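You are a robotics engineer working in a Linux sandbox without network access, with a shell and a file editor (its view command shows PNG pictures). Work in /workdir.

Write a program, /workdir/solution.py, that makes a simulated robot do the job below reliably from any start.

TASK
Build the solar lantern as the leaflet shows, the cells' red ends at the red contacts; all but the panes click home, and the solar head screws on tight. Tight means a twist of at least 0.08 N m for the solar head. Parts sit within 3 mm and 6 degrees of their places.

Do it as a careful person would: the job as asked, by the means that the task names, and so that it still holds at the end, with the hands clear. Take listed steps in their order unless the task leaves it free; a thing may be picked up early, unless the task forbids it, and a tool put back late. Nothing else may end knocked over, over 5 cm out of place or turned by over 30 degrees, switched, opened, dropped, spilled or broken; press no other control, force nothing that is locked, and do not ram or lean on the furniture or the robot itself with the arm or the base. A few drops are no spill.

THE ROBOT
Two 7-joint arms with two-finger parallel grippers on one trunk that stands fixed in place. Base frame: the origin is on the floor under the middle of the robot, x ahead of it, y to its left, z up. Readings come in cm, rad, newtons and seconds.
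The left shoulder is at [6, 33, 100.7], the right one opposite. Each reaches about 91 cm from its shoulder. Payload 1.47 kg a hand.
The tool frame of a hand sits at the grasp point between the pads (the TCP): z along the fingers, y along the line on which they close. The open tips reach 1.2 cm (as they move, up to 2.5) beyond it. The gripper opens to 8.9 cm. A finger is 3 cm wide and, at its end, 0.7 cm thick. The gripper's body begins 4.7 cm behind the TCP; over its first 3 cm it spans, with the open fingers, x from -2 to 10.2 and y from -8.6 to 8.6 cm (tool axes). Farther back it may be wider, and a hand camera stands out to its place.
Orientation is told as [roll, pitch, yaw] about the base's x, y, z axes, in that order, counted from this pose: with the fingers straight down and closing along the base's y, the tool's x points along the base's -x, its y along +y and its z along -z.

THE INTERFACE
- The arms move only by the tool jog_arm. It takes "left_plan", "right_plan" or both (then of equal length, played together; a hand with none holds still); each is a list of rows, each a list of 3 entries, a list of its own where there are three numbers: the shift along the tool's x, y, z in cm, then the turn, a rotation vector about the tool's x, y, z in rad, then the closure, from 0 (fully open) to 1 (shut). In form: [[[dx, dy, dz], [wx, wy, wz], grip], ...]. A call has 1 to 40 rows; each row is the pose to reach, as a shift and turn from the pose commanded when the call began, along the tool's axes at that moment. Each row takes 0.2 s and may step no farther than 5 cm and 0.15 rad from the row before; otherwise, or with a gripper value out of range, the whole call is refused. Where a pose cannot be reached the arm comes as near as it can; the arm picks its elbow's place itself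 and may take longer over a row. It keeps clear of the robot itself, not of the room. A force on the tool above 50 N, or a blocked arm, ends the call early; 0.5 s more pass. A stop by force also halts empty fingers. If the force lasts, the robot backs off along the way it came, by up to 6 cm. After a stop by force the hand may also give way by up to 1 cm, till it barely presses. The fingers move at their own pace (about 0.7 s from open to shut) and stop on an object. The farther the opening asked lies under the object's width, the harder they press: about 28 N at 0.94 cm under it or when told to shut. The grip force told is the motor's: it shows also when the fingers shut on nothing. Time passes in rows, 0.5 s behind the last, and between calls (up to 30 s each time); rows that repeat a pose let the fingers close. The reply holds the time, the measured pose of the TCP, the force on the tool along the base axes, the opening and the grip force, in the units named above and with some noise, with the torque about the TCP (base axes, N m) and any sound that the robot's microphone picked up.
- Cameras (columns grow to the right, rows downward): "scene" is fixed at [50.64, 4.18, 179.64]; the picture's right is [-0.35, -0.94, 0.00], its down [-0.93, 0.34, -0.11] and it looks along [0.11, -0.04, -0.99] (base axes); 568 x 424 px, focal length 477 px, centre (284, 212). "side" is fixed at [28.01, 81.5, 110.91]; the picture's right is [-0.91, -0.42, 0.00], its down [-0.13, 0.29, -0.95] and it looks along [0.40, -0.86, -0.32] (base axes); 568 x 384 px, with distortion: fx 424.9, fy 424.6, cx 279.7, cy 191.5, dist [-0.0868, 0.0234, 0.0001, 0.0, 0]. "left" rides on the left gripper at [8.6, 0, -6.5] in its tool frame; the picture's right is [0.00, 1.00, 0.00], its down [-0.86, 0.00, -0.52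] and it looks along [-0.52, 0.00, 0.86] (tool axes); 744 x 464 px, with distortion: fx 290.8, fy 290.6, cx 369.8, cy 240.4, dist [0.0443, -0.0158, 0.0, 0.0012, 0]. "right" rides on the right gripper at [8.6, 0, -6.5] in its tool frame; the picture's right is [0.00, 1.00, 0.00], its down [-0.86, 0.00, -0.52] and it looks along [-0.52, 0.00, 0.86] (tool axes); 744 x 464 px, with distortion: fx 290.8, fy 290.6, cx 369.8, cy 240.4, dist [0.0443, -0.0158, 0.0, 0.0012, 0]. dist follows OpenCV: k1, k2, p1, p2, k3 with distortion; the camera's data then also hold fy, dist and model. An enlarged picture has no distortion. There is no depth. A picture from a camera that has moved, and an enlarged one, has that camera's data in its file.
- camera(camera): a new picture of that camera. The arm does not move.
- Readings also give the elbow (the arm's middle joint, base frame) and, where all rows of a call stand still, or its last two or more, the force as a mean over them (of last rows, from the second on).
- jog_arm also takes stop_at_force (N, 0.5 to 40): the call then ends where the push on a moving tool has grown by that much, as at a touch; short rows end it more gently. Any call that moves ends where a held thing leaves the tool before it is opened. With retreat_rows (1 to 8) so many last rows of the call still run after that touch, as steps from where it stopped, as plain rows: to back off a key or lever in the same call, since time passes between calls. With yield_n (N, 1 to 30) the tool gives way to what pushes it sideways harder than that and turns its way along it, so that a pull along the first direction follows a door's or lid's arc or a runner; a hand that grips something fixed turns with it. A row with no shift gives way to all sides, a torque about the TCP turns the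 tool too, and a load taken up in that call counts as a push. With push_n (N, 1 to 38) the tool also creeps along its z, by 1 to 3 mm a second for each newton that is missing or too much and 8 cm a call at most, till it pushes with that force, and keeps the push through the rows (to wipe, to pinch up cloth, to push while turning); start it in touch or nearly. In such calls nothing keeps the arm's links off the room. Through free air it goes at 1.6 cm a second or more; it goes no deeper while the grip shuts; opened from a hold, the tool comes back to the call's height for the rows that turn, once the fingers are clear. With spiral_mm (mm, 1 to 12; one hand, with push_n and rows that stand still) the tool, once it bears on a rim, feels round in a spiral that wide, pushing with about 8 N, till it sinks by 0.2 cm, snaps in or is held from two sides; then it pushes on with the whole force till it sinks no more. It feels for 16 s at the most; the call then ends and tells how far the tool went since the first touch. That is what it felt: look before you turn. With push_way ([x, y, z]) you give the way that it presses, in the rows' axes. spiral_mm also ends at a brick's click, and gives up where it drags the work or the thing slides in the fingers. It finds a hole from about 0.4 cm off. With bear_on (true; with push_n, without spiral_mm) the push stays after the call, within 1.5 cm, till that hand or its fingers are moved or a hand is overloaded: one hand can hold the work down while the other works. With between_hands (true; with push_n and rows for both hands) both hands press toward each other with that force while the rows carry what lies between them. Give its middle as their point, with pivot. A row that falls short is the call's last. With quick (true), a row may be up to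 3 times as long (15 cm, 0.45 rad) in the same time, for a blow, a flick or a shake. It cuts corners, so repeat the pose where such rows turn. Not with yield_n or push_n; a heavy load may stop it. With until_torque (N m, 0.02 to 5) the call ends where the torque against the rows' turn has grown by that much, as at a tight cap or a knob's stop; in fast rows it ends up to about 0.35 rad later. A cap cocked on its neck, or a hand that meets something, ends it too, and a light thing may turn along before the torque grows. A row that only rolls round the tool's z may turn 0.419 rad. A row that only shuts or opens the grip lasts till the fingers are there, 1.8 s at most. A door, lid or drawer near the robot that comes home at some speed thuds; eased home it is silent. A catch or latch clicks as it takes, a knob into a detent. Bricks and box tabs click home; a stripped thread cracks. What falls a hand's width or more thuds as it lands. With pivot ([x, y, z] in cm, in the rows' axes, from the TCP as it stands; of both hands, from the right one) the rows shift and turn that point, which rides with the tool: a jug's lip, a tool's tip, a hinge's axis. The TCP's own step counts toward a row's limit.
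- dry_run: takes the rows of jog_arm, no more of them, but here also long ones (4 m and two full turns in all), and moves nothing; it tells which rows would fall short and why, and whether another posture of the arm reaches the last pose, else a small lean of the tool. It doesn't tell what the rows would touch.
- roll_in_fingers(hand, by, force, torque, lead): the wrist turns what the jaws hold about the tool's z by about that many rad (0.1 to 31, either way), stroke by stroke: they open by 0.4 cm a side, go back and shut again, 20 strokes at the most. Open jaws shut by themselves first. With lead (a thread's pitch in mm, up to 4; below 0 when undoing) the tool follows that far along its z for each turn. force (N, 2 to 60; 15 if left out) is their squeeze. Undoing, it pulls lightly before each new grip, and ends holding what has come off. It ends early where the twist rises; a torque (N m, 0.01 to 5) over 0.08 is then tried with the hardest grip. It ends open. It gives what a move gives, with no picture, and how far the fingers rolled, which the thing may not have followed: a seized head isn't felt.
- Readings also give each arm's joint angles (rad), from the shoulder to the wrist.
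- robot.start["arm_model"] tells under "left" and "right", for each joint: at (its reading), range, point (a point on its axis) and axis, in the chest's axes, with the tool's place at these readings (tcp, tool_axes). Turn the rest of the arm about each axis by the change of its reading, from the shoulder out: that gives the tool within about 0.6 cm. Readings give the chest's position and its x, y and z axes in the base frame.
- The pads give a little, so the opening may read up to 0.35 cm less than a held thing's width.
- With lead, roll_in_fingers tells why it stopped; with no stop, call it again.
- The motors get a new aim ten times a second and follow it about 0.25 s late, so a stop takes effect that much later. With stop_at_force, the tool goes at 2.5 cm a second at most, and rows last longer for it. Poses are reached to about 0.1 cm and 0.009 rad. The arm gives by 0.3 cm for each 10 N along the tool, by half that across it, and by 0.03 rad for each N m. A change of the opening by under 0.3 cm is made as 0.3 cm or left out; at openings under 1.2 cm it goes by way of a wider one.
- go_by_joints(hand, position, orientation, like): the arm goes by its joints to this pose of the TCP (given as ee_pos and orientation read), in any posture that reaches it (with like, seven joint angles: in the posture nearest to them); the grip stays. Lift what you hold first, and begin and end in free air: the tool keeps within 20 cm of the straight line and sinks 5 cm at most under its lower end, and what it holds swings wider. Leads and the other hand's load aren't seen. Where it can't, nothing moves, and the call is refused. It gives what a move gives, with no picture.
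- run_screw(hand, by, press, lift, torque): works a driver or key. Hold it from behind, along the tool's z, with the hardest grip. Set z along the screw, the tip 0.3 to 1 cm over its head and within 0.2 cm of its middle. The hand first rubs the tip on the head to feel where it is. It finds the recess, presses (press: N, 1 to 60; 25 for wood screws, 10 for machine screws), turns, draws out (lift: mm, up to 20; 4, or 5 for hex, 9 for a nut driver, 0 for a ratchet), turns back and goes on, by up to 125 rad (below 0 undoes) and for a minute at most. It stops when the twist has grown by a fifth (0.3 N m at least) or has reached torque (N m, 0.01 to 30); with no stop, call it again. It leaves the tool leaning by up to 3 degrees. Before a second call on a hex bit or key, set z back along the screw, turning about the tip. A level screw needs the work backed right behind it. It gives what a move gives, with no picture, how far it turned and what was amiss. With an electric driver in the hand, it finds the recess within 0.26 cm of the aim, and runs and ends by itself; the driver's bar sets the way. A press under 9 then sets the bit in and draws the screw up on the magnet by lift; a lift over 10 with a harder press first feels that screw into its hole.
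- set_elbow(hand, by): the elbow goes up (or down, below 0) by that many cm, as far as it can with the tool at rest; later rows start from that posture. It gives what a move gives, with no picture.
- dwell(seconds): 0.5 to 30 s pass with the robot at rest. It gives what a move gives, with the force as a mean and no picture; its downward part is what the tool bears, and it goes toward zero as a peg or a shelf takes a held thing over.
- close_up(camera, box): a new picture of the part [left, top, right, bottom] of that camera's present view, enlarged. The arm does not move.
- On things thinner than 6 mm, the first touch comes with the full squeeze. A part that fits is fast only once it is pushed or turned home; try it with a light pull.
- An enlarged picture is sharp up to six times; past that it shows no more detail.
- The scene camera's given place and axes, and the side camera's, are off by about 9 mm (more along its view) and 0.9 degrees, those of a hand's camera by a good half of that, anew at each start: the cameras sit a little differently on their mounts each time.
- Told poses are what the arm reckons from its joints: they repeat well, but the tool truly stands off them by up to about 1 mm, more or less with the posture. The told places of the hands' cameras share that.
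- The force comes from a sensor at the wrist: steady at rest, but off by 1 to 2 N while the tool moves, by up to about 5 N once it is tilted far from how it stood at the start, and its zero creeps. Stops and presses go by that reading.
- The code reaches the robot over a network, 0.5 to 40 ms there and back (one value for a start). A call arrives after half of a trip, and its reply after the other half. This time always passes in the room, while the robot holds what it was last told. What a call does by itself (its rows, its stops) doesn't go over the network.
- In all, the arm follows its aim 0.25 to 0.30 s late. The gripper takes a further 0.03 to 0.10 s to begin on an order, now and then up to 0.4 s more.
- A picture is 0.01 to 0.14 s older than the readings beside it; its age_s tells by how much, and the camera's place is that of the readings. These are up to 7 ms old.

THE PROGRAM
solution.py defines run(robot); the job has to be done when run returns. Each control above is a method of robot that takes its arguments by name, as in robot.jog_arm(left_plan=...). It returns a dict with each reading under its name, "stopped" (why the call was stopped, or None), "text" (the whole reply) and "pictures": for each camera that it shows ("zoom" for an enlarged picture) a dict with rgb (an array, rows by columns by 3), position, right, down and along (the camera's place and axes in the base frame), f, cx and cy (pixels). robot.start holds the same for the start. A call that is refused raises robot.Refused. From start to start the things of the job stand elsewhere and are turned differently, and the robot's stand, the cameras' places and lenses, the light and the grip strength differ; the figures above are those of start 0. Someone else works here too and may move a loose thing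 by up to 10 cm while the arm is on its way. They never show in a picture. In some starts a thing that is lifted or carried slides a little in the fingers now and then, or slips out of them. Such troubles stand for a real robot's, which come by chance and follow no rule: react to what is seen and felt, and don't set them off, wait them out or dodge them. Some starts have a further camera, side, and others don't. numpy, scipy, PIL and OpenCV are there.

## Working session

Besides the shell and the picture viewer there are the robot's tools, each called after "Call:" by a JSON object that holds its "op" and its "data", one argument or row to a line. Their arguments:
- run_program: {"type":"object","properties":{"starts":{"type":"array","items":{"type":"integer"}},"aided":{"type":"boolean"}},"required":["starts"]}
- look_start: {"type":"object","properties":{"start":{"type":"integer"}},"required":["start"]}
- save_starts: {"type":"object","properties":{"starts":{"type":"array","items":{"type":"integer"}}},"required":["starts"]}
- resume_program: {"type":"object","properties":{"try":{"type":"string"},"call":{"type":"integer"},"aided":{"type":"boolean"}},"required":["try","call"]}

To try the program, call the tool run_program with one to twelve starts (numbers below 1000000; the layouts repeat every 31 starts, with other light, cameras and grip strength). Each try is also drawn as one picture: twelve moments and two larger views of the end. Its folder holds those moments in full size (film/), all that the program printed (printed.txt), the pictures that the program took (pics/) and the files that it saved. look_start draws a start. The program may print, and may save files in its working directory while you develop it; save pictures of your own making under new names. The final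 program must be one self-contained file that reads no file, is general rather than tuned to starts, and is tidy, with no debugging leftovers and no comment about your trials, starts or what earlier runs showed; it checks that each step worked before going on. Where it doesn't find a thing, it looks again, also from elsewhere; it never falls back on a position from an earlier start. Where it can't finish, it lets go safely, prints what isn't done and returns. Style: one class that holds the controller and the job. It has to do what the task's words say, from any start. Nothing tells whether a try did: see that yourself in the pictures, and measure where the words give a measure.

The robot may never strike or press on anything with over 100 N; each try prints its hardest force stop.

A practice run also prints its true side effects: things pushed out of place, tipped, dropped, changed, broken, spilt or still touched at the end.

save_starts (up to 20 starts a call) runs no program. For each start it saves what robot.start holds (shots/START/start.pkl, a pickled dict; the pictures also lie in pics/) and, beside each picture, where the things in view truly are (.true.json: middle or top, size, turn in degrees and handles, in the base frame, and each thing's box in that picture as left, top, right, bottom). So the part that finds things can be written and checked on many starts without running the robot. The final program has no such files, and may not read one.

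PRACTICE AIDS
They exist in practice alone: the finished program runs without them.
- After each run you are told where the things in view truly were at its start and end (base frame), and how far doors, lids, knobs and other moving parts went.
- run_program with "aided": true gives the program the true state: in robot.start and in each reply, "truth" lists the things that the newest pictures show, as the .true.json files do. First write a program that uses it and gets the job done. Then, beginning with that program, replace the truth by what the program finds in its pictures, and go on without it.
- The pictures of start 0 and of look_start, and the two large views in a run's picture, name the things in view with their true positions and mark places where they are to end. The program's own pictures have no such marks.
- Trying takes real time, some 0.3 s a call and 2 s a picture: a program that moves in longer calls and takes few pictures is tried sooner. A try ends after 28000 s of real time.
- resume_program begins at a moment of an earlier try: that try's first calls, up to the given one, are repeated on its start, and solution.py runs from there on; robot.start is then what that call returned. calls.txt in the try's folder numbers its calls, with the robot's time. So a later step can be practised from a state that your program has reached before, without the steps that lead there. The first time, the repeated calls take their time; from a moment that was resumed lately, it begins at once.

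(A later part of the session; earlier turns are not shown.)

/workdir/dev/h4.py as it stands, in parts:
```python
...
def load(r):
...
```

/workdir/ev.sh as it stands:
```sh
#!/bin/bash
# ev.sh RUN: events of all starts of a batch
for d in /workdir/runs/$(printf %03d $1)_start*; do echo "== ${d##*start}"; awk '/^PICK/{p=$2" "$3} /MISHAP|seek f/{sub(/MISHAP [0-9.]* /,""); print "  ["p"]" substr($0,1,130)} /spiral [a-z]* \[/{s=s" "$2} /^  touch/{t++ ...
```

```bash
cd /workdir && awk '/STEP .*solar head/{f=1} f' runs/031_start116/log.txt | grep -v "cand\|   any" | head -90 | cut -c1-260
```

```text
STEP 427 fit_part solar head
PICK solar head left call 427 [68.79 28.33 73.88] -> [58.33 -3.81 91.71] cost 0.85
    428 924s jog_ l [58.2  -3.77 95.36] F [ 0.5 -0.7  0.1] w 6.84 j3 0.03  
    429 926s jog_ l [58.18 -3.74 98.52] F [ 0.5 -0.5  0.3] w 6.84 j3 0.03  
    430 928s go_b l [68.78 28.24 98.37] F [ 0.5 -0.3  0.2] w 6.84 j3 -0.01  
    431 937s jog_ l [68.81 28.35 80.5 ] F [ 0.4 -0.5  0.3] w 6.84 j3 -0.01 {'stop_at_force': 8} 
      fit solar head [114] [-0.11 -0.26  0.02  0.    0.   -0.14] 0.87
    433 938s jog_ l [68.5  28.05 79.83] F [ 0.5 -0.5  0.1] w 6.84 j3 0.02  
    434 940s jog_ l [68.67 28.01 76.52] F [ 0.5 -0.8  0.2] w 6.84 j3 0.02 {'stop_at_force': 5} 
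    435 942s jog_ l [68.68 28.03 76.55] F [ 0.4 -0.6  0.2] w 5.36 j3 0.02  
    436 943s jog_ l [68.68 28.04 80.58] F [ 0.4 -0.7 -0.1] w 5.36 j3 0.02  
    437 947s jog_ l [62.34 28.65 96.43] F [ 0.7 -0.3 -0.4] w 5.36 j3 0.02  
    438 949s go_b l [60.5   1.76 97.08] F [-2.1 -4.6 -0.6] w 0.0 j3 0.03  ['heard: thud', 'stopped (left hand): the held thing left the tool; the commanded pose is now the measured one']
  MISHAP 948.6 stopped (left hand): the held thing left the tool; the commanded pose is now the measured one
    439 950s jog_ l [ 60.84   2.52 100.16] F [ 0.8 -0.5  0.2] w 0.0 j3 0.03  ['heard: thud']
  seek solar head [60.77  2.6  73.91]
    441 953s go_b l [ 56.76  -0.74 100.67] F [ 0.8 -0.5  0.4] w 0.0 j3 0.02  
    442 954s jog_ l [ 56.77  -0.74 100.66] F [ 0.5 -0.5  0.7] w 8.88 j3 0.02  
    444 959s go_b l [ 61.5    7.72 100.63] F [ 0.5 -0.6  0. ] w 8.88 j3 -0.05  
    446 963s go_b l [ 61.45  -2.52 100.63] F [ 0.5 -0.3  0.2] w 8.88 j3 0.03  
    448 971s go_b l [ 47.98  21.   106.86] F [ 1.2 -0.6  0.3] w 8.88 j3 0.0  
    450 972s go_b l [ 66.04  21.01 106.82] F [ 1.7 -0.3  0.2] w 8.88 j3 -0.02  
    452 974s go_b l [ 41.94  36.01 104.97] F [ 0.5 -1.   0. ] w 8.88 j3 -0.0  
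    453 976s go_b r [ 48.02 -21.02 106.81] F [-0.1 -0.3 -0.2] w 1.0 j3 -0.01  
    454 977s jog_ r [ 48.01 -21.01 106.84] F [ 0.  -0.3  0.1] w 8.88 j3 -0.01  
    456 979s go_b r [ 66.07 -21.06 106.84] F [ 0.  -0.8  0.1] w 8.88 j3 -0.04  
    458 981s go_b r [ 42.01 -32.01 104.99] F [0.2 0.3 0.5] w 8.88 j3 -0.01  
    459 983s go_b l [ 42.     8.95 106.88] F [ 1.1 -0.4  0.4] w 8.88 j3 0.02  
    461 984s go_b l [ 60.02   8.96 106.89] F [ 1.7 -0.2  0.8] w 8.88 j3 -0.03  
    463 986s go_b l [ 41.98  36.06 105.01] F [ 0.8 -0.7  0. ] w 8.88 j3 -0.01  
    464 988s go_b r [ 41.98  -8.95 106.84] F [ 0.1 -0.5  0.2] w 8.88 j3 0.03  
    466 990s go_b r [ 60.01  -9.   106.83] F [-0.2 -0.6 -0.3] w 8.88 j3 -0.02  
  MISHAP 989.5 the solar head is not to be seen
  seek solar head [60.77  2.6  73.91]
    468 993s go_b r [ 42.05 -31.93 104.98] F [0.3 0.3 0.2] w 8.88 j3 0.0  
    469 996s go_b l [ 56.79  -0.78 100.58] F [ 0.6 -0.7  0.2] w 8.88 j3 0.0  
    471 1001s go_b l [ 61.52   7.79 100.6 ] F [ 0.5 -0.6  0.3] w 8.88 j3 -0.05  
    473 1005s go_b l [ 61.41  -2.51 100.67] F [ 0.7 -0.7  0.2] w 8.88 j3 0.06  
    475 1011s go_b l [ 47.97  21.05 106.85] F [ 1.4 -0.5  0.1] w 8.88 j3 0.01  
    477 1013s go_b l [ 66.03  21.   106.91] F [1.7 0.  0.1] w 8.88 j3 -0.02  
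    479 1015s go_b l [ 41.95  36.07 105.07] F [ 0.8 -0.9  0.3] w 8.88 j3 -0.01  
    480 1017s go_b r [ 47.99 -21.06 106.93] F [ 0.1 -0.4 -0.2] w 8.88 j3 -0.0  
    482 1019s go_b r [ 65.96 -20.98 106.9 ] F [-0.1 -0.8 -0.1] w 8.88 j3 -0.03  
    484 1022s go_b r [ 42.07 -31.92 104.95] F [0.4 0.  0.2] w 8.88 j3 0.0  
    485 1025s go_b l [ 42.05   9.06 106.88] F [ 1.4 -0.4  0.4] w 8.88 j3 0.03  
    487 1026s go_b l [ 60.06   9.04 106.86] F [ 1.8 -0.8  0.7] w 8.88 j3 -0.02  
    489 1029s go_b l [ 42.06  35.95 105.06] F [ 0.6 -0.9  0.3] w 8.88 j3 -0.01  
    490 1031s go_b r [ 42.03  -8.92 106.87] F [ 0.  -0.5 -0.1] w 8.88 j3 0.03  
    492 1032s go_b r [ 60.07  -8.97 106.81] F [-0.1 -0.7 -0.1] w 8.88 j3 -0.02  
  MISHAP 1032.0 the solar head is not to be seen
  seek solar head [60.77  2.6  73.91]
    494 1034s go_b r [ 41.96 -32.03 104.99] F [0.5 0.  0.4] w 8.88 j3 0.0  
    495 1037s go_b l [ 56.86  -0.79 100.53] F [ 0.9 -1.   0.1] w 8.88 j3 0.0  
    497 1042s go_b l [ 61.53   7.64 100.62] F [ 0.7 -1.   0.1] w 8.88 j3 -0.04  
    499 1047s go_b l [ 61.44  -2.5  100.64] F [ 0.8 -1.   0.3] w 8.88 j3 0.04  
    501 1054s go_b l [ 47.99  21.02 106.88] F [ 1.1 -0.7  0.6] w 8.88 j3 -0.04  
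    503 1056s go_b l [ 66.05  21.   106.93] F [ 2.2 -0.4  0.6] w 8.88 j3 -0.07  
    505 1057s go_b l [ 41.97  36.04 105.03] F [ 0.9 -1.   0. ] w 8.88 j3 -0.0  
    506 1059s go_b r [ 48.01 -21.05 106.84] F [-0.1 -0.3  0.1] w 8.88 j3 -0.0  
    508 1061s go_b r [ 66.   -21.05 106.8 ] F [-0.3 -0.4 -0.2] w 8.88 j3 -0.03  
    510 1063s go_b r [ 42.04 -32.09 105.03] F [0.1 0.4 0.5] w 8.88 j3 -0.0  
    511 1065s go_b l [ 41.98   8.95 106.83] F [ 1.1 -0.8 -0.1] w 8.88 j3 0.02  
    513 1066s go_b l [ 60.     8.99 106.89] F [ 1.8 -0.7  0.6] w 8.88 j3 -0.03  
    515 1068s go_b l [ 41.96  36.06 105.01] F [ 0.9 -0.8  0. ] w 8.88 j3 -0.01  
    516 1070s go_b r [ 42.01  -9.01 106.9 ] F [0.2 0.2 0. ] w 8.88 j3 0.03  
    518 1071s go_b r [ 60.02  -9.07 106.89] F [-0.1 -0.4  0. ] w 8.88 j3 -0.02  
  MISHAP 1071.4 the solar head is not to be seen
  seek solar head [60.77  2.6  73.91]
    520 1075s go_b r [ 42.   -31.9  105.01] F [0.3 0.3 0. ] w 8.88 j3 0.0  
    521 1078s go_b l [ 56.74  -0.76 100.66] F [ 0.5 -0.9  0.2] w 8.88 j3 0.01  
    523 1083s go_b l [ 61.49   7.74 100.59] F [ 0.9 -1.   0.2] w 8.88 j3 -0.04  
    525 1086s go_b l [ 61.42  -2.56 100.59] F [ 0.6 -0.9  0.2] w 8.88 j3 0.04  
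    527 1094s go_b l [ 47.93  21.01 106.91] F [ 1.3 -0.7  0.1] w 8.88 j3 -0.03  
    529 1096s go_b l [ 66.01  21.07 106.9 ] F [ 1.7 -0.6  0.9] w 8.88 j3 -0.06  
    531 1098s go_b l [ 41.98  36.07 104.97] F [ 0.8 -0.6  0.4] w 8.88 j3 -0.01  
    532 1099s go_b r [ 48.05 -20.88 106.82] F [ 0.1  0.1 -0.1] w 8.88 j3 -0.0  
    534 1101s go_b r [ 65.94 -21.01 106.72] F [-0.2 -0.6 -0.1] w 8.88 j3 -0.03  
    536 1104s go_b r [ 42.04 -32.06 104.86] F [0.5 0.3 0.1] w 8.88 j3 -0.01  
    537 1105s go_b l [ 42.04   8.95 106.91] F [ 1.5 -0.6  0.4] w 8.88 j3 0.02  
    539 1107s go_b l [ 59.99   8.92 106.88] F [ 2.2 -0.8  0.7] w 8.88 j3 -0.03  
    541 1108s go_b l [ 41.98  36.04 105.  ] F [ 0.5 -0.7  0.4] w 8.88 j3 -0.01  
    542 1111s go_b r [ 41.96  -9.03 106.82] F [ 0.1 -0.2  0. ] w 8.88 j3 0.03  
    544 1112s go_b r [ 59.99  -9.04 106.87] F [ 0.2 -0.4 -0.1] w 8.88 j3 -0.02  
  MISHAP 1112.3 the solar head is not to be seen
  seek solar head [60.77  2.6  73.91]
    546 1115s go_b r [ 42.03 -32.04 105.03] F [0.1 0.3 0.4] w 8.88 j3 -0.0  
    547 1118s go_b l [ 56.79  -0.7  100.62] F [ 1.  -0.8  0.4] w 8.88 j3 0.01  
    549 1123s go_b l [ 61.47   7.69 100.61] F [ 0.7 -1.   0.3] w 8.88 j3 -0.0  
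    551 1127s go_b l [ 61.39  -2.58 100.66] F [ 1.1 -1.   0.3] w 8.88 j3 0.02  
    553 1135s go_b l [ 48.01  21.03 106.82] F [ 1.4 -0.7  0.3] w 8.88 j3 0.0  
```

View /workdir/runs/031_start116/film.png

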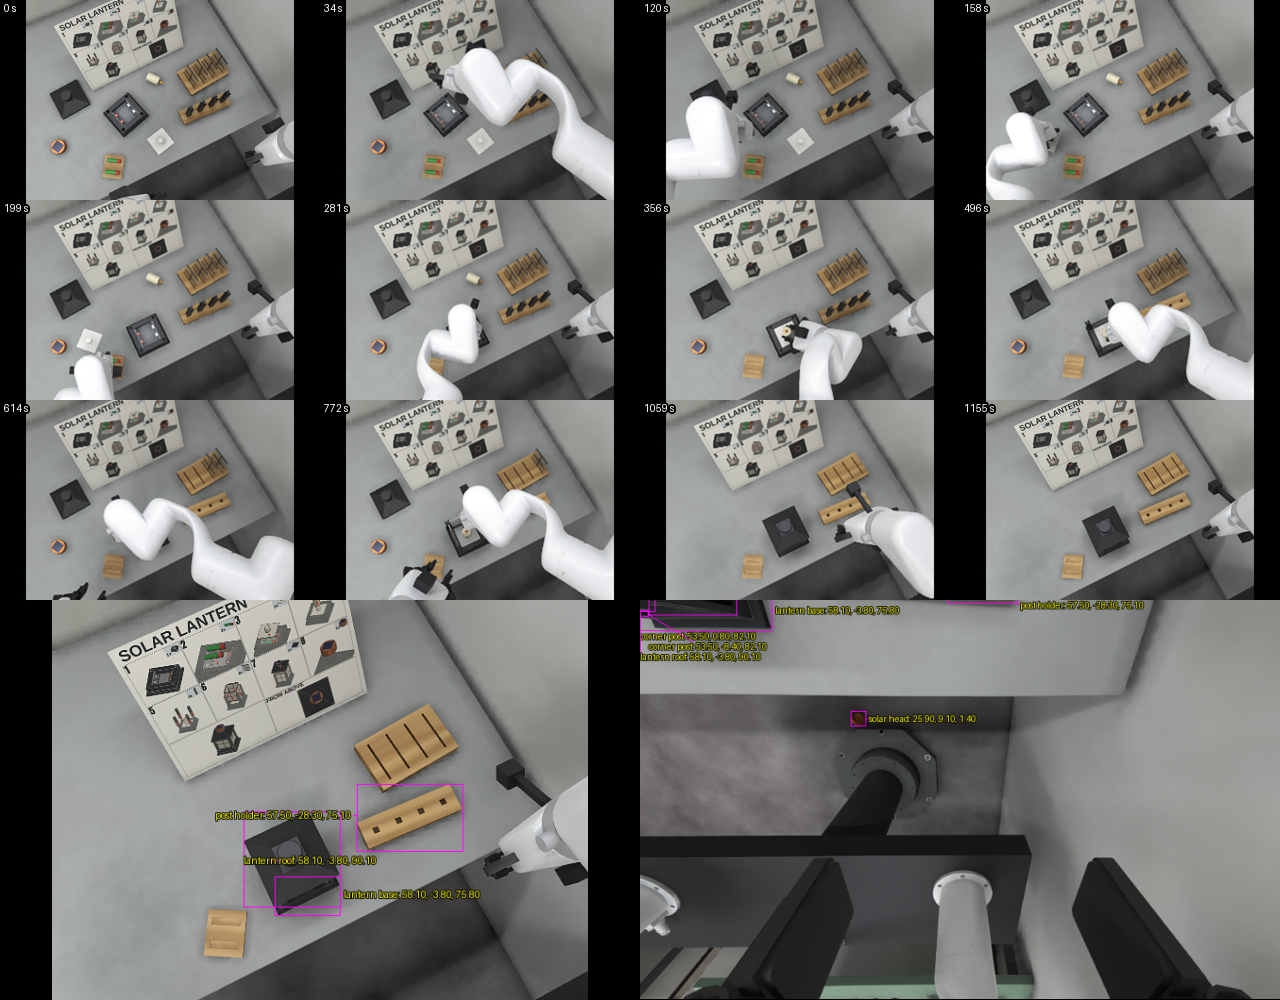

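```bash
cd /workdir && ./ev.sh 31; for s in 109 111 112 114 116 122 123 124 125 126; do echo $s; grep -B3 TABLE runs/031_start$s/log.txt | cut -c1-150 | tail -2 | head -1; done; grep "roll" runs/031_*/log.txt | cut -c1-330
```

```text
== 109
  touches 14 spirals 
== 111
  [battery cover]  stopped in row 7 (left hand): the force on the tool changed by as much as was asked; the commanded pose now lies on the row's li
  [battery cover]  stopped in row 6 (left hand): the force on the tool changed by as much as was asked; the commanded pose now lies on the row's li
  [candle right]  the candle is not where it was
  [candle right]  seek found [56.24  6.74 75.6 ] [-0.7   0.71 -0.  ]  None
  touches 14 spirals 
== 112
  touches 14 spirals 
== 114
  [candle right]  there is no clear way for the arm
  touches 14 spirals 
== 116
  [pane right]  the pane does not go in
  [solar head]  stopped (left hand): the held thing left the tool; the commanded pose is now the measured one
  [solar head]  the solar head is not to be seen
  touches 18 spirals 
== 122
  touches 15 spirals 
== 123
  touches 14 spirals 
== 124
  touches 14 spirals 
== 125
  [solar head]  the solar head is not where it was
  [solar head]  seek found [76.38 58.03 74.85] [-0.06 -0.05  1.  ]  None
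  [solar head]  the fingers met something over the solar head
  [solar head]  the solar head is not between the pads
  [solar head]  seek found [56.34 45.54 75.  ] [ 0. -0.  1.]  None
  touches 14 spirals 
== 126
  [pane right]  stopped in row 4 (right hand): the held thing left the tool; the commanded pose is now the measured one
  [pane right]  seek found [ 68.47 -31.4   79.37] [-0.01  0.02  1.  ] stowed None
  touches 14 spirals 
109
    40 133s jog_ l [56.1  33.09 76.41] F [ 0.2 -0.1  0.2] w 0.0 j3 -0.03 {'stop_at_force': 2.5} ['stopped in row 18 (left hand): touch']
111
    38 121s jog_ l [56.15 38.03 76.48] F [-0.2 -0.1  0.3] w 0.0 j3 -0.0 {'stop_at_force': 2.5} ['stopped in row 17 (left hand): touch']
112
    34 118s jog_ l [55.96 32.9  76.44] F [0.2 0.  0.3] w 0.0 j3 -0.0 {'stop_at_force': 2.5} ['stopped in row 11 (left hand): touch']
114
    38 124s jog_ l [55.98 36.01 76.39] F [ 0.  -0.3  0.4] w 0.0 j3 -0.01 {'stop_at_force': 2.5} ['stopped in row 14 (left hand): touch']
116
    38 131s jog_ l [56.01 32.88 76.42] F [0.3 0.1 0.5] w 0.0 j3 -0.0 {'stop_at_force': 2.5} ['stopped in row 16 (left hand): touch']
122
    38 130s jog_ l [59.97 24.88 76.51] F [-0.2  0.2  0.6] w 0.0 j3 0.0 {'stop_at_force': 2.5} ['stopped in row 12 (left hand): touch']
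123
    42 132s jog_ l [55.18 22.93 76.38] F [0.1 0.1 0.7] w 0.0 j3 0.0 {'stop_at_force': 2.5} ['stopped in row 18 (left hand): touch']
124
    38 123s jog_ l [55.   23.02 76.46] F [0.  0.3 0.4] w 0.0 j3 0.0 {'stop_at_force': 2.5} ['stopped in row 17 (left hand): touch']
125
    38 122s jog_ l [52.   13.91 76.47] F [0.5 0.4 0.4] w 0.0 j3 0.03 {'stop_at_force': 2.5} ['stopped in row 18 (left hand): touch']
126
    38 124s jog_ l [56.08 32.09 76.54] F [ 0.  -0.2  0.4] w 0.0 j3 -0.03 {'stop_at_force': 2.5} ['stopped in row 18 (left hand): touch']
runs/031_start109/log.txt:    419 921s roll l [59.12 -4.86 94.78] F [ 0.  -0.1 -0.2] w 6.8 j3 0.14 {'by': 14, 'lead': 4.0, 'force': 30, 'torque': 0.15} ['fingers rolled: 9.128', 'strokes: 6', 'stopped: the twist at the wrist rose to the torque asked for']
runs/031_start111/log.txt:    436 978s roll l [59.4  -4.92 94.76] F [0.  0.1 0. ] w 6.61 j3 0.16 {'by': 14, 'lead': 4.0, 'force': 30, 'torque': 0.15} ['fingers rolled: 9.233', 'strokes: 6', 'stopped: the twist at the wrist rose to the torque asked for']
runs/031_start112/log.txt:    381 863s roll l [57.79 -2.63 94.73] F [0.2 0.1 0.3] w 6.67 j3 0.18 {'by': 14, 'lead': 4.0, 'force': 30, 'torque': 0.15} ['fingers rolled: 9.32', 'strokes: 6', 'stopped: the twist at the wrist rose to the torque asked for']
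runs/031_start114/log.txt:    390 882s roll l [59.03 -4.68 94.77] F [-1.1 -0.3 -0.3] w 6.73 j3 0.15 {'by': 14, 'lead': 4.0, 'force': 30, 'torque': 0.15} ['fingers rolled: 9.25', 'strokes: 6', 'stopped: the twist at the wrist rose to the torque asked for']
runs/031_start122/log.txt:    389 888s roll l [63.82  0.05 94.5 ] F [ 0.  -0.4  0.4] w 6.59 j3 0.09 {'by': 14, 'lead': 4.0, 'force': 30, 'torque': 0.15} ['fingers rolled: 9.495', 'strokes: 6', 'stopped: the twist at the wrist rose to the torque asked for']
runs/031_start123/log.txt:    388 873s roll l [57.22 -2.83 94.82] F [ 1.6 -0.1  0.8] w 6.65 j3 0.04 {'by': 14, 'lead': 4.0, 'force': 30, 'torque': 0.15} ['fingers rolled: 9.634', 'strokes: 6', 'stopped: the twist at the wrist rose to the torque asked for']
runs/031_start124/log.txt:    404 910s roll l [59.07 -1.07 94.56] F [ 0.5 -0.4  0.1] w 6.67 j3 0.13 {'by': 14, 'lead': 4.0, 'force': 30, 'torque': 0.15} ['fingers rolled: 9.599', 'strokes: 6', 'stopped: the twist at the wrist rose to the torque asked for']
runs/031_start125/log.txt:    440 975s roll l [55.92  0.18 94.58] F [0.1 0.2 0.6] w 6.69 j3 0.15 {'by': 14, 'lead': 4.0, 'force': 30, 'torque': 0.15} ['fingers rolled: 9.652', 'strokes: 6', 'stopped: the twist at the wrist rose to the torque asked for']
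runs/031_start126/log.txt:    389 872s roll l [58.97 -6.93 94.82] F [-0.2  0.4 -0.3] w 6.67 j3 0.13 {'by': 14, 'lead': 4.0, 'force': 30, 'torque': 0.15} ['fingers rolled: 9.128', 'strokes: 6', 'stopped: the twist at the wrist rose to the torque asked for']
```

```bash
cd /workdir && awk '/STEP .*solar head/{f=1} f' runs/031_start125/log.txt | grep -v " fit " | head -90 | cut -c1-200
```

```text
STEP 375 fit_part solar head
PICK solar head left call 375 [58.95 37.41 73.91] -> [55.96  0.1  91.98] cost 0.81
    376 796s jog_ l [55.96  0.15 95.65] F [ 0.2 -0.2  0.3] w 6.85 j3 0.03  
    377 798s jog_ l [55.96  0.16 98.47] F [0.8 0.2 0.2] w 6.85 j3 0.04  
    378 800s go_b l [58.94 37.47 98.35] F [ 0.5 -0.1 -0.5] w 6.85 j3 -0.01  
    379 808s jog_ l [58.95 37.32 80.56] F [0.3 0.  0.5] w 6.85 j3 -0.01 {'stop_at_force': 8} 
  MISHAP 807.6 the solar head is not where it was
    381 809s jog_ l [58.93 37.32 83.61] F [ 0.3 -0.2 -0.1] w 6.85 j3 -0.01  
  seek solar head [58.95 37.41 73.91]
    382 812s go_b l [ 57.5   32.43 100.65] F [0.3 0.2 0.1] w 6.85 j3 0.07  
    383 813s jog_ l [ 57.49  32.45 100.65] F [ 0.2 -0.3  0.4] w 8.83 j3 0.07  
    385 818s go_b l [ 56.65  42.11 100.65] F [ 0.7 -0.1  0.3] w 8.83 j3 -0.1  
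    387 821s go_b l [ 64.16  37.8  100.68] F [ 0.4 -0.1  0.2] w 8.83 j3 0.03  
      cand solar head [56.34 45.75 73.91] 0.83 0.51
      any solar head flat [56.32 45.74 75.  ] [-0.  0.  1.] 0.84 0.35
      any solar head askew [76.38 58.03 74.85] [-0.06 -0.05  1.  ] 0.82 0.61
      any solar head askew [76.42 58.02 74.9 ] [ 0.06 -0.12  0.99] 0.73 0.57
      any solar head askew [76.35 57.99 74.94] [-0.01 -0.07  1.  ] 0.8 0.58
      any solar head askew [75.05 57.71 76.28] [-0.96 -0.26  0.09] 0.41 0.59
      any solar head askew [74.96 57.61 76.29] [-0.91 -0.41  0.01] 0.39 0.57
      any solar head askew [75.24 57.75 76.39] [ 0.94  0.19 -0.28] 0.44 0.54
      any solar head askew [75.78 57.38 75.03] [-0.95 -0.3   0.08] 0.41 0.4
      any solar head askew [75.18 57.48 76.45] [ 0.96 -0.24 -0.16] 0.37 0.51
  seek found [76.38 58.03 74.85] [-0.06 -0.05  1.  ]  None
PICK solar head left call 388 [76.44 58.08 73.76] -> [55.96  0.1  91.98] cost 2.14
    389 828s jog_ l [ 64.15  37.81 100.69] F [ 0.4 -0.3  0.2] w 6.85 j3 0.03  
    390 830s go_b l [75.43 57.37 83.95] F [0.  0.  0.3] w 6.85 j3 0.03  
    391 833s jog_ l [76.49 57.95 80.75] F [0.1 0.  0.2] w 6.85 j3 0.03 {'stop_at_force': 8} 
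    393 834s jog_ l [76.58 57.76 80.38] F [-0.1  0.   0. ] w 6.85 j3 0.01  ['left hand out of reach, approached as far as the arm can: row 2 (row 2: the arm is stretched; short by 0.5 cm and 0.017 rad
    394 836s jog_ l [76.57 57.64 78.36] F [-0.2  0.5  0.4] w 6.85 j3 -0.03 {'stop_at_force': 5} ['left hand out of reach, approached as far as the arm can: row 6 (row 6: the arm is stretched; short by
  MISHAP 836.4 the fingers met something over the solar head
    395 838s jog_ l [76.53 57.57 81.18] F [ 0.   0.1 -0.8] w 6.85 j3 -0.01  
    396 839s jog_ l [75.5  57.26 83.87] F [ 0.2 -0.2 -0.2] w 6.85 j3 -0.01  
    397 841s go_b l [ 48.01  20.97 106.97] F [-0.1  0.3 -0.1] w 6.85 j3 -0.01  
    398 842s jog_ l [ 48.06  21.02 106.97] F [-0.2  0.1  0. ] w 8.83 j3 -0.01  
    400 844s go_b l [ 65.94  20.95 106.93] F [-0.2  0.6  0. ] w 8.83 j3 -0.04  
    402 847s go_b l [ 42.    35.98 104.96] F [ 0.2 -0.3  0.3] w 8.83 j3 -0.01  
    403 850s go_b r [ 66.09 -21.01 106.92] F [ 0.8  0.4 -0.4] w 0.99 j3 0.05  
    404 852s jog_ r [ 66.04 -21.04 106.9 ] F [ 1.   0.3 -0.4] w 8.88 j3 0.05  
    review base 0.68
    review pane rack 0.94
    review post holder 0.98
    review cell rest 0.99
    review solar head 0.81
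PICK solar head left call 405 [76.81 57.97 73.98] -> [67.   40.   73.91] cost 4.08
    406 860s jog_ l [ 42.01  35.98 104.97] F [0.2 0.1 0.4] w 6.85 j3 -0.01  
    407 862s go_b r [ 42.04 -32.06 105.02] F [ 1.   0.2 -0.2] w 8.88 j3 -0.0  
    408 864s go_b l [76.9  57.83 83.82] F [0.2 0.1 0.2] w 6.85 j3 -0.03  
    409 866s jog_ l [76.82 57.71 81.02] F [-0.2  0.3  0.3] w 6.85 j3 -0.03 {'stop_at_force': 8} 
    411 867s jog_ l [76.94 57.87 80.23] F [ 0.3 -0.3  0.5] w 6.85 j3 -0.03  
    412 870s jog_ l [76.87 57.8  76.97] F [0.3 0.1 0.4] w 6.85 j3 -0.03 {'stop_at_force': 5} 
    413 871s jog_ l [76.86 57.8  77.  ] F [ 0.1 -0.2  0. ] w 5.76 j3 -0.03  
    414 872s jog_ l [76.86 57.8  77.  ] F [-0.2 -0.3  0.1] w 6.75 j3 -0.03  
  MISHAP 871.9 the solar head is not between the pads
    415 873s jog_ l [76.82 57.8  79.95] F [-0.3  0.1 -0.3] w 6.75 j3 -0.03  
  seek solar head [76.78 58.06 74.04]
    416 874s jog_ l [76.87 57.82 84.05] F [-0.1 -0.3  0.3] w 6.75 j3 -0.03  
    417 877s go_b l [ 72.85  51.5  100.05] F [ 0.4 -0.2  0.2] w 6.75 j3 0.02  
    418 878s jog_ l [ 72.85  51.5  100.06] F [0.4 0.  0.3] w 8.88 j3 0.02  
    420 883s go_b l [ 69.6   60.57 100.08] F [0.  0.  0.4] w 8.88 j3 -0.04  
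    422 886s go_b l [ 74.05  57.09 101.01] F [-0.1  0.2  0.2] w 8.88 j3 0.03  
      cand solar head [56.34 45.54 73.9 ] 0.84 0.33
      cand solar head [76.85 58.02 73.91] 0.52 0.26
      cand solar head [76.69 67.15 73.91] 0.51 0.25
      cand solar head [76.38 67.38 73.9 ] 0.64 0.22
      any solar head flat [56.34 45.54 75.  ] [ 0. -0.  1.] 0.84 0.39
      any solar head flat [76.39 67.38 75.  ] [-0. -0.  1.] 0.64 0.08
      any solar head askew [85.24 79.99 74.91] [ 0.11 -0.11  0.99] 0.35 0.67
      any solar head askew [86.13 82.09 75.49] [0.21 0.1  0.97] 0.36 0.6
      any solar head askew [85.47 79.48 75.12] [ 0.04  0.36 -0.93] 0.35 0.63
      any solar head askew [85.8  81.54 74.74] [-0.03 -0.31  0.95] 0.27 0.53
      any solar head askew [85.44 80.47 74.95] [ 0.17 -0.04  0.98] 0.31 0.72
      any solar head askew [76.57 57.95 74.38] [ 0.12 -0.04 -0.99] 0.87 0.58
      any solar head askew [85.22 79.95 75.  ] [ 0.1  -0.2   0.97] 0.33 0.7
      any solar head askew [84.95 80.17 74.91] [ 0.32 -0.19  0.93] 0.29 0.64
  seek found [56.34 45.54 75.  ] [ 0. -0.  1.]  None
PICK solar head left call 423 [56.34 45.54 73.9 ] -> [55.96  0.1  91.98] cost 0.89
    424 894s jog_ l [ 73.97  57.04 100.98] F [0.1 0.3 0.1] w 6.75 j3 0.03  
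    425 896s go_b l [56.3  45.51 83.34] F [0.2 0.1 0.3] w 6.75 j3 0.01  
    426 898s jog_ l [56.31 45.54 80.63] F [ 0.2 -0.1  0.3] w 6.75 j3 0.0 {'stop_at_force': 8} 
    428 899s jog_ l [56.39 45.73 79.91] F [0.  0.4 0.5] w 6.75 j3 0.01  
    429 901s jog_ l [56.4  45.63 76.56] F [ 0.5 -0.1  0.4] w 6.75 j3 0.01 {'stop_at_force': 5} 
    430 903s jog_ l [56.4  45.63 76.58] F [ 0.6 -0.3  0.7] w 5.36 j3 0.01  
    431 904s jog_ l [56.36 45.63 80.58] F [0.3 0.3 0.1] w 5.36 j3 0.01  
    432 908s jog_ l [45.91 43.   94.  ] F [ 0.3  0.3 -0.2] w 5.36 j3 0.01  
    433 910s go_b l [55.96 -0.1  97.22] F [ 0.2 -0.3  0.1] w 5.36 j3 0.02  
  align solar head [ 0.05 -0.24  0.02 -0.   -0.   -0.  ]
    435 915s jog_ l [56.    0.34 97.19] F [ 0.4 -0.3  0.2] w 5.36 j3 0.02  
  align solar head [-0.08  0.21 -0.03  0.    0.   -0.  ]
    437 920s jog_ l [56.01  0.12 97.18] F [0.3 0.3 0.1] w 5.36 j3 0.02  
```

```bash
cd /workdir && sed -n '1,/TABLE/p' runs/031_start123/log.txt | grep -v "cand" | tail -42 | cut -c1-250
```

```text
STEP 0 survey 
    1 4s go_b r [ 41.99 -31.97 105.02] F [-0.2  0.   0. ] w 8.88 j3 0.01  
    2 8s go_b l [ 48.03  21.04 106.95] F [-0.1 -0.2  0.6] w 8.88 j3 0.01  
    4 10s go_b l [ 66.04  21.01 107.01] F [-0.3 -0.1  0.7] w 8.88 j3 -0.02  
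    6 12s go_b l [ 42.01  36.05 104.95] F [0.1 0.  0. ] w 8.88 j3 -0.01  
    7 13s go_b r [ 48.01 -20.97 106.96] F [-0.3  0.8  0.4] w 8.88 j3 -0.0  
    9 14s go_b r [ 66.   -21.01 106.99] F [-0.1  0.4  1.6] w 8.88 j3 -0.03  
    11 23s go_b r [ 62.07  -0.52 104.57] F [0.1 0.2 0.4] w 8.88 j3 0.02  
    13 27s go_b r [ 63.86   2.1  104.65] F [0.1 0.  0.5] w 8.88 j3 -0.02  
    15 31s go_b r [ 68.69  -7.63 104.61] F [-0.1  0.   0.6] w 8.88 j3 -0.02  
    17 34s go_b r [ 65.56  -7.45 104.55] F [-0.2  0.1  0.1] w 8.88 j3 -0.04  
    19 38s go_b r [ 41.98 -31.97 104.97] F [0.  0.2 0.1] w 8.88 j3 -0.01  
    20 42s go_b l [ 62.17   5.79 103.56] F [0.1 0.4 0.4] w 8.88 j3 -0.02  
    22 44s go_b l [ 68.93   3.69 104.62] F [0.5 0.1 0.4] w 8.88 j3 0.02  
    24 48s go_b l [ 63.66  -5.72 104.61] F [0.5 0.4 0.2] w 8.88 j3 0.08  
    26 51s go_b l [ 58.33  -0.93 103.61] F [0.2 0.1 0.4] w 8.88 j3 0.07  
    28 77s go_b l [ 41.99  36.03 104.99] F [0.2 0.3 0.5] w 8.88 j3 -0.02  
    29 79s go_b r [ 49.8  -22.01 100.7 ] F [ 0.3 -0.2  0. ] w 8.88 j3 0.1  
    31 89s go_b r [ 41.93 -32.14 105.09] F [ 0.2 -0.3  0.2] w 8.88 j3 -0.01  
    32 90s go_b l [ 55.71   6.17 100.63] F [ 0.1 -0.3  0.9] w 8.88 j3 0.02  
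    34 102s go_b l [ 42.1   35.97 105.04] F [0.1 0.1 0.5] w 8.88 j3 0.0  
    35 103s go_b r [ 57.09  -0.57 100.66] F [0.3 0.1 0.1] w 8.88 j3 0.0  
STEP 36 feel_table 
    37 118s jog_ l [ 41.98  35.97 105.03] F [0.  0.1 0.6] w 0.0 j3 0.0  
    38 121s go_b r [ 42.07 -31.95 105.01] F [ 0.4  0.3 -0.1] w 8.88 j3 -0.0  
    39 123s go_b l [55.   23.   83.92] F [0.1 0.2 0.8] w 0.0 j3 0.0  
    40 126s jog_ l [55.21 23.01 80.7 ] F [0.1 0.5 0.5] w 0.0 j3 0.0 {'stop_at_force': 8} 
    41 128s jog_ l [55.21 22.92 77.83] F [0.4 0.2 0.6] w 0.0 j3 0.0 {'stop_at_force': 5} 
    42 132s jog_ l [55.18 22.93 76.38] F [0.1 0.1 0.7] w 0.0 j3 0.0 {'stop_at_force': 2.5} ['stopped in row 18 (left hand): touch']
    TABLE -0.32 73.61 [-0.27 -0.35 -1.37 -1.16  0.17  0.17] [-0.34 -1.14 -0.03 -0.71 -0.69  0.59] [68.49 -1.04 73.61]
```

```bash
cd /workdir && cat > dev/re.py <<'E'
import pickle,glob,numpy as np,sys
np.set_printoptions(precision=3,suppress=True,linewidth=200)
for d in sorted(glob.glob('runs/031_*')):
    S=pickle.load(open(d+'/states.pkl','rb'))
    k=sorted(S)
    print(d[-3:],[round(S[i]['table'],2) for i in k[1:3]])
    for h in ('left','right'):
        e=np.array([S[i]['reading_error'][h] for i in k[1:]]); print('   ',h,e[0],e.mean(0),e.std(0)[:3])
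E
python3 dev/re.py; cat dev/ov.py | head -40; cat dev/cs.py
```

```text
from vis import *
KINDS={k.name:k for k in (BASE,CELL,COVER,CANDLE,POST,PANE,ROOF,HEAD,REST,HOLDER,RACK)}
def ov(run,ids,cols=2,up=1,which=None,gamma=.7):
    V=views(run); d=sorted(glob.glob(f'/workdir/runs/{int(run.split("_")[0]):03d}_start'+run.split('_')[1]))[0]; F=pickle.load(open(d+'/fits.pkl','rb')); ims=[]
    for i in ids:
        items=[(KINDS[w].model,p) for n,w,p,q in F if n==i and w]
        base=[p for n,w,p,q in F if n==i and w=='base']
        if base:
            b0=V[i].things[0][1]
            items+=[(KINDS[n].model,base[-1]@inverse(b0)@p) for n,p,f in V[i].things[1:] if np.linalg.norm((p-b0)[:2,3])<7 and n=='post' and p[2,3]<b0[2,3]+2.2]
        im=overlay(V[i],items,up=up,gamma=gamma); cv2.putText(im,f'{i} {V[i].tag}',(4,16),0,0.5,(0,255,255),1); ims.append(im)
    mont.mont(ims,'/workdir/view/m.png',cols)
if __name__=='__main__': ov(sys.argv[1],[int(a) for a in sys.argv[2:]])
"""cs.py RUN_START:case ... : runs recognise (and the planner) again on saved cases"""
import sys; ARGS=sys.argv[1:]; sys.argv=['x']
exec(open('/workdir/dev/t1.py').read().split("\nif __name__")[0])
import os
def restore(f,S):
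    S=dict(S); T=S.pop('things'); vars(f).update(S)
    f.things=[Thing(K[k],p,None,st_,seat=se,aim=a) for k,p,h,st_,se,a in T]
    for t,r in zip(f.things,T): t.home=None if r[2] is None else f.things[r[2]]
    f.base=f.things[0]
    for h in HANDS: f.q[h]=f.posture(h,PARK[h])
def overlay(view,model,pose):
    im=cv2.resize(np.clip(255*(view.rgb[...,::-1]/255.)**.7,0,255).astype(np.uint8),None,fx=2,fy=2,interpolation=cv2.INTER_CUBIC)
    e=seen_edges(view,model,pose,view.blockers)
    if len(e):
        for (u,v),m in zip(project(view,carry(pose,e[:,:3]))[0],edge_errors(view,e,pose,0.02)[1]): cv2.circle(im,(int((u*2+.5)*16),int((v*2+.5)*16)),12,(0,255,0) if m>.3 else (0,0,255),-1,cv2.LINE_AA,4)
    return im
ims=[]
for a in ARGS:
    r,ks=a.split(':'); d=glob.glob(f'/workdir/runs/{int(r.split("_")[0]):03d}_start{r.split("_")[1]}')[0]; C=pickle.load(open(d+'/cases.pkl','rb'))
    for k in map(int,ks.split(',')):
        c=C[k]; f=F(st); restore(f,c['state']); t=f.things[c['thing']]; N=[]; f.note=lambda *a: N.append(a)
        V=[over_table(v,[*f.room,f.front@cuboid((-200,0.5),(-200,200),(-1,0))],f.table) for v in load_views(d,c['ids'],f.table)]
        t0=time.time(); ok=f.recognise(V,t,c['point']); mid=(t.pose@t.kind.box)[:3,3]
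        tr=sorted([o for o in c['truth'] or [] if t.kind.name.split()[-1] in o['name'].split()[-1]],key=lambda o:np.linalg.norm(o['centre'][:2]-c['point']))
        print(r,k,t.kind.name,ok,mid,t.pose[:3,2],'askew'*t.askew,[(o['centre'],o['tilt']) for o in tr[:2]],f'{time.time()-t0:.0f}s')
        if os.environ.get('V'):
            for n in sorted([n for n in N if 'any' in n[0]],key=lambda n:-n[-1]-n[-2])[:int(os.environ['V'])]: print('     ',*[np.round(x,2) if not isinstance(x,str) else x for x in n[2:]])
        if os.environ.get('P') and ok:
            seats=[s for kd,ss in STEPS if kd is t.kind for s in ss if not any(np.linalg.norm((s-o.seat)[:2,3])<1 for o in f.lantern() if o.kind is kd)]
            seat=max(seats,key=lambda s:(f.base.pose@s)[0,3]); t0=time.time(); keep=t.pose
            for o in f.things:
                if o.kind is t.kind and o is not t and o.seat is None: o.kind=SimpleNamespace(**vars(o.kind))
            try: f.fit_part(t.kind,seats); print('     plan',f.log,f'{time.time()-t0:.0f}s')
            except Mishap as m: print('     NOPLAN',f.log,str(m)[-30:],f'{time.time()-t0:.0f}s')
            t.pose=keep
        for v in V[:3]+V[:3-len(V)]*(len(V)<3):
            im=overlay(v,t.kind.model,t.pose); c_=np.clip(project(v,mid if ok else np.r_[c['point'],78])[0]*2,150,np.array(im.shape[1::-1])-150).astype(int); ims.append(im[c_[1]-150:c_[1]+150,c_[0]-150:c_[0]+150].copy())
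cv2.imwrite('/workdir/view/m.png',np.vstack([np.hstack((ims+[ims[0]*0]*6)[k:k+6]) for k in range(0,len(ims),6)]))Traceback (most recent call last):
  File "/workdir/dev/re.py", line 1, in <module>
    import pickle,glob,numpy as np,sys
    import re
  File "/workdir/dev/re.py", line 1, in <module>
    import pickle,glob,numpy as np,sys
    magic_check = re.compile('([*?[])')
AttributeError: module 're' has no attribute 'compile' (consider renaming '/workdir/dev/re.py' since it has the same name as the standard library module named 're' and prevents importing that standard library module)
```

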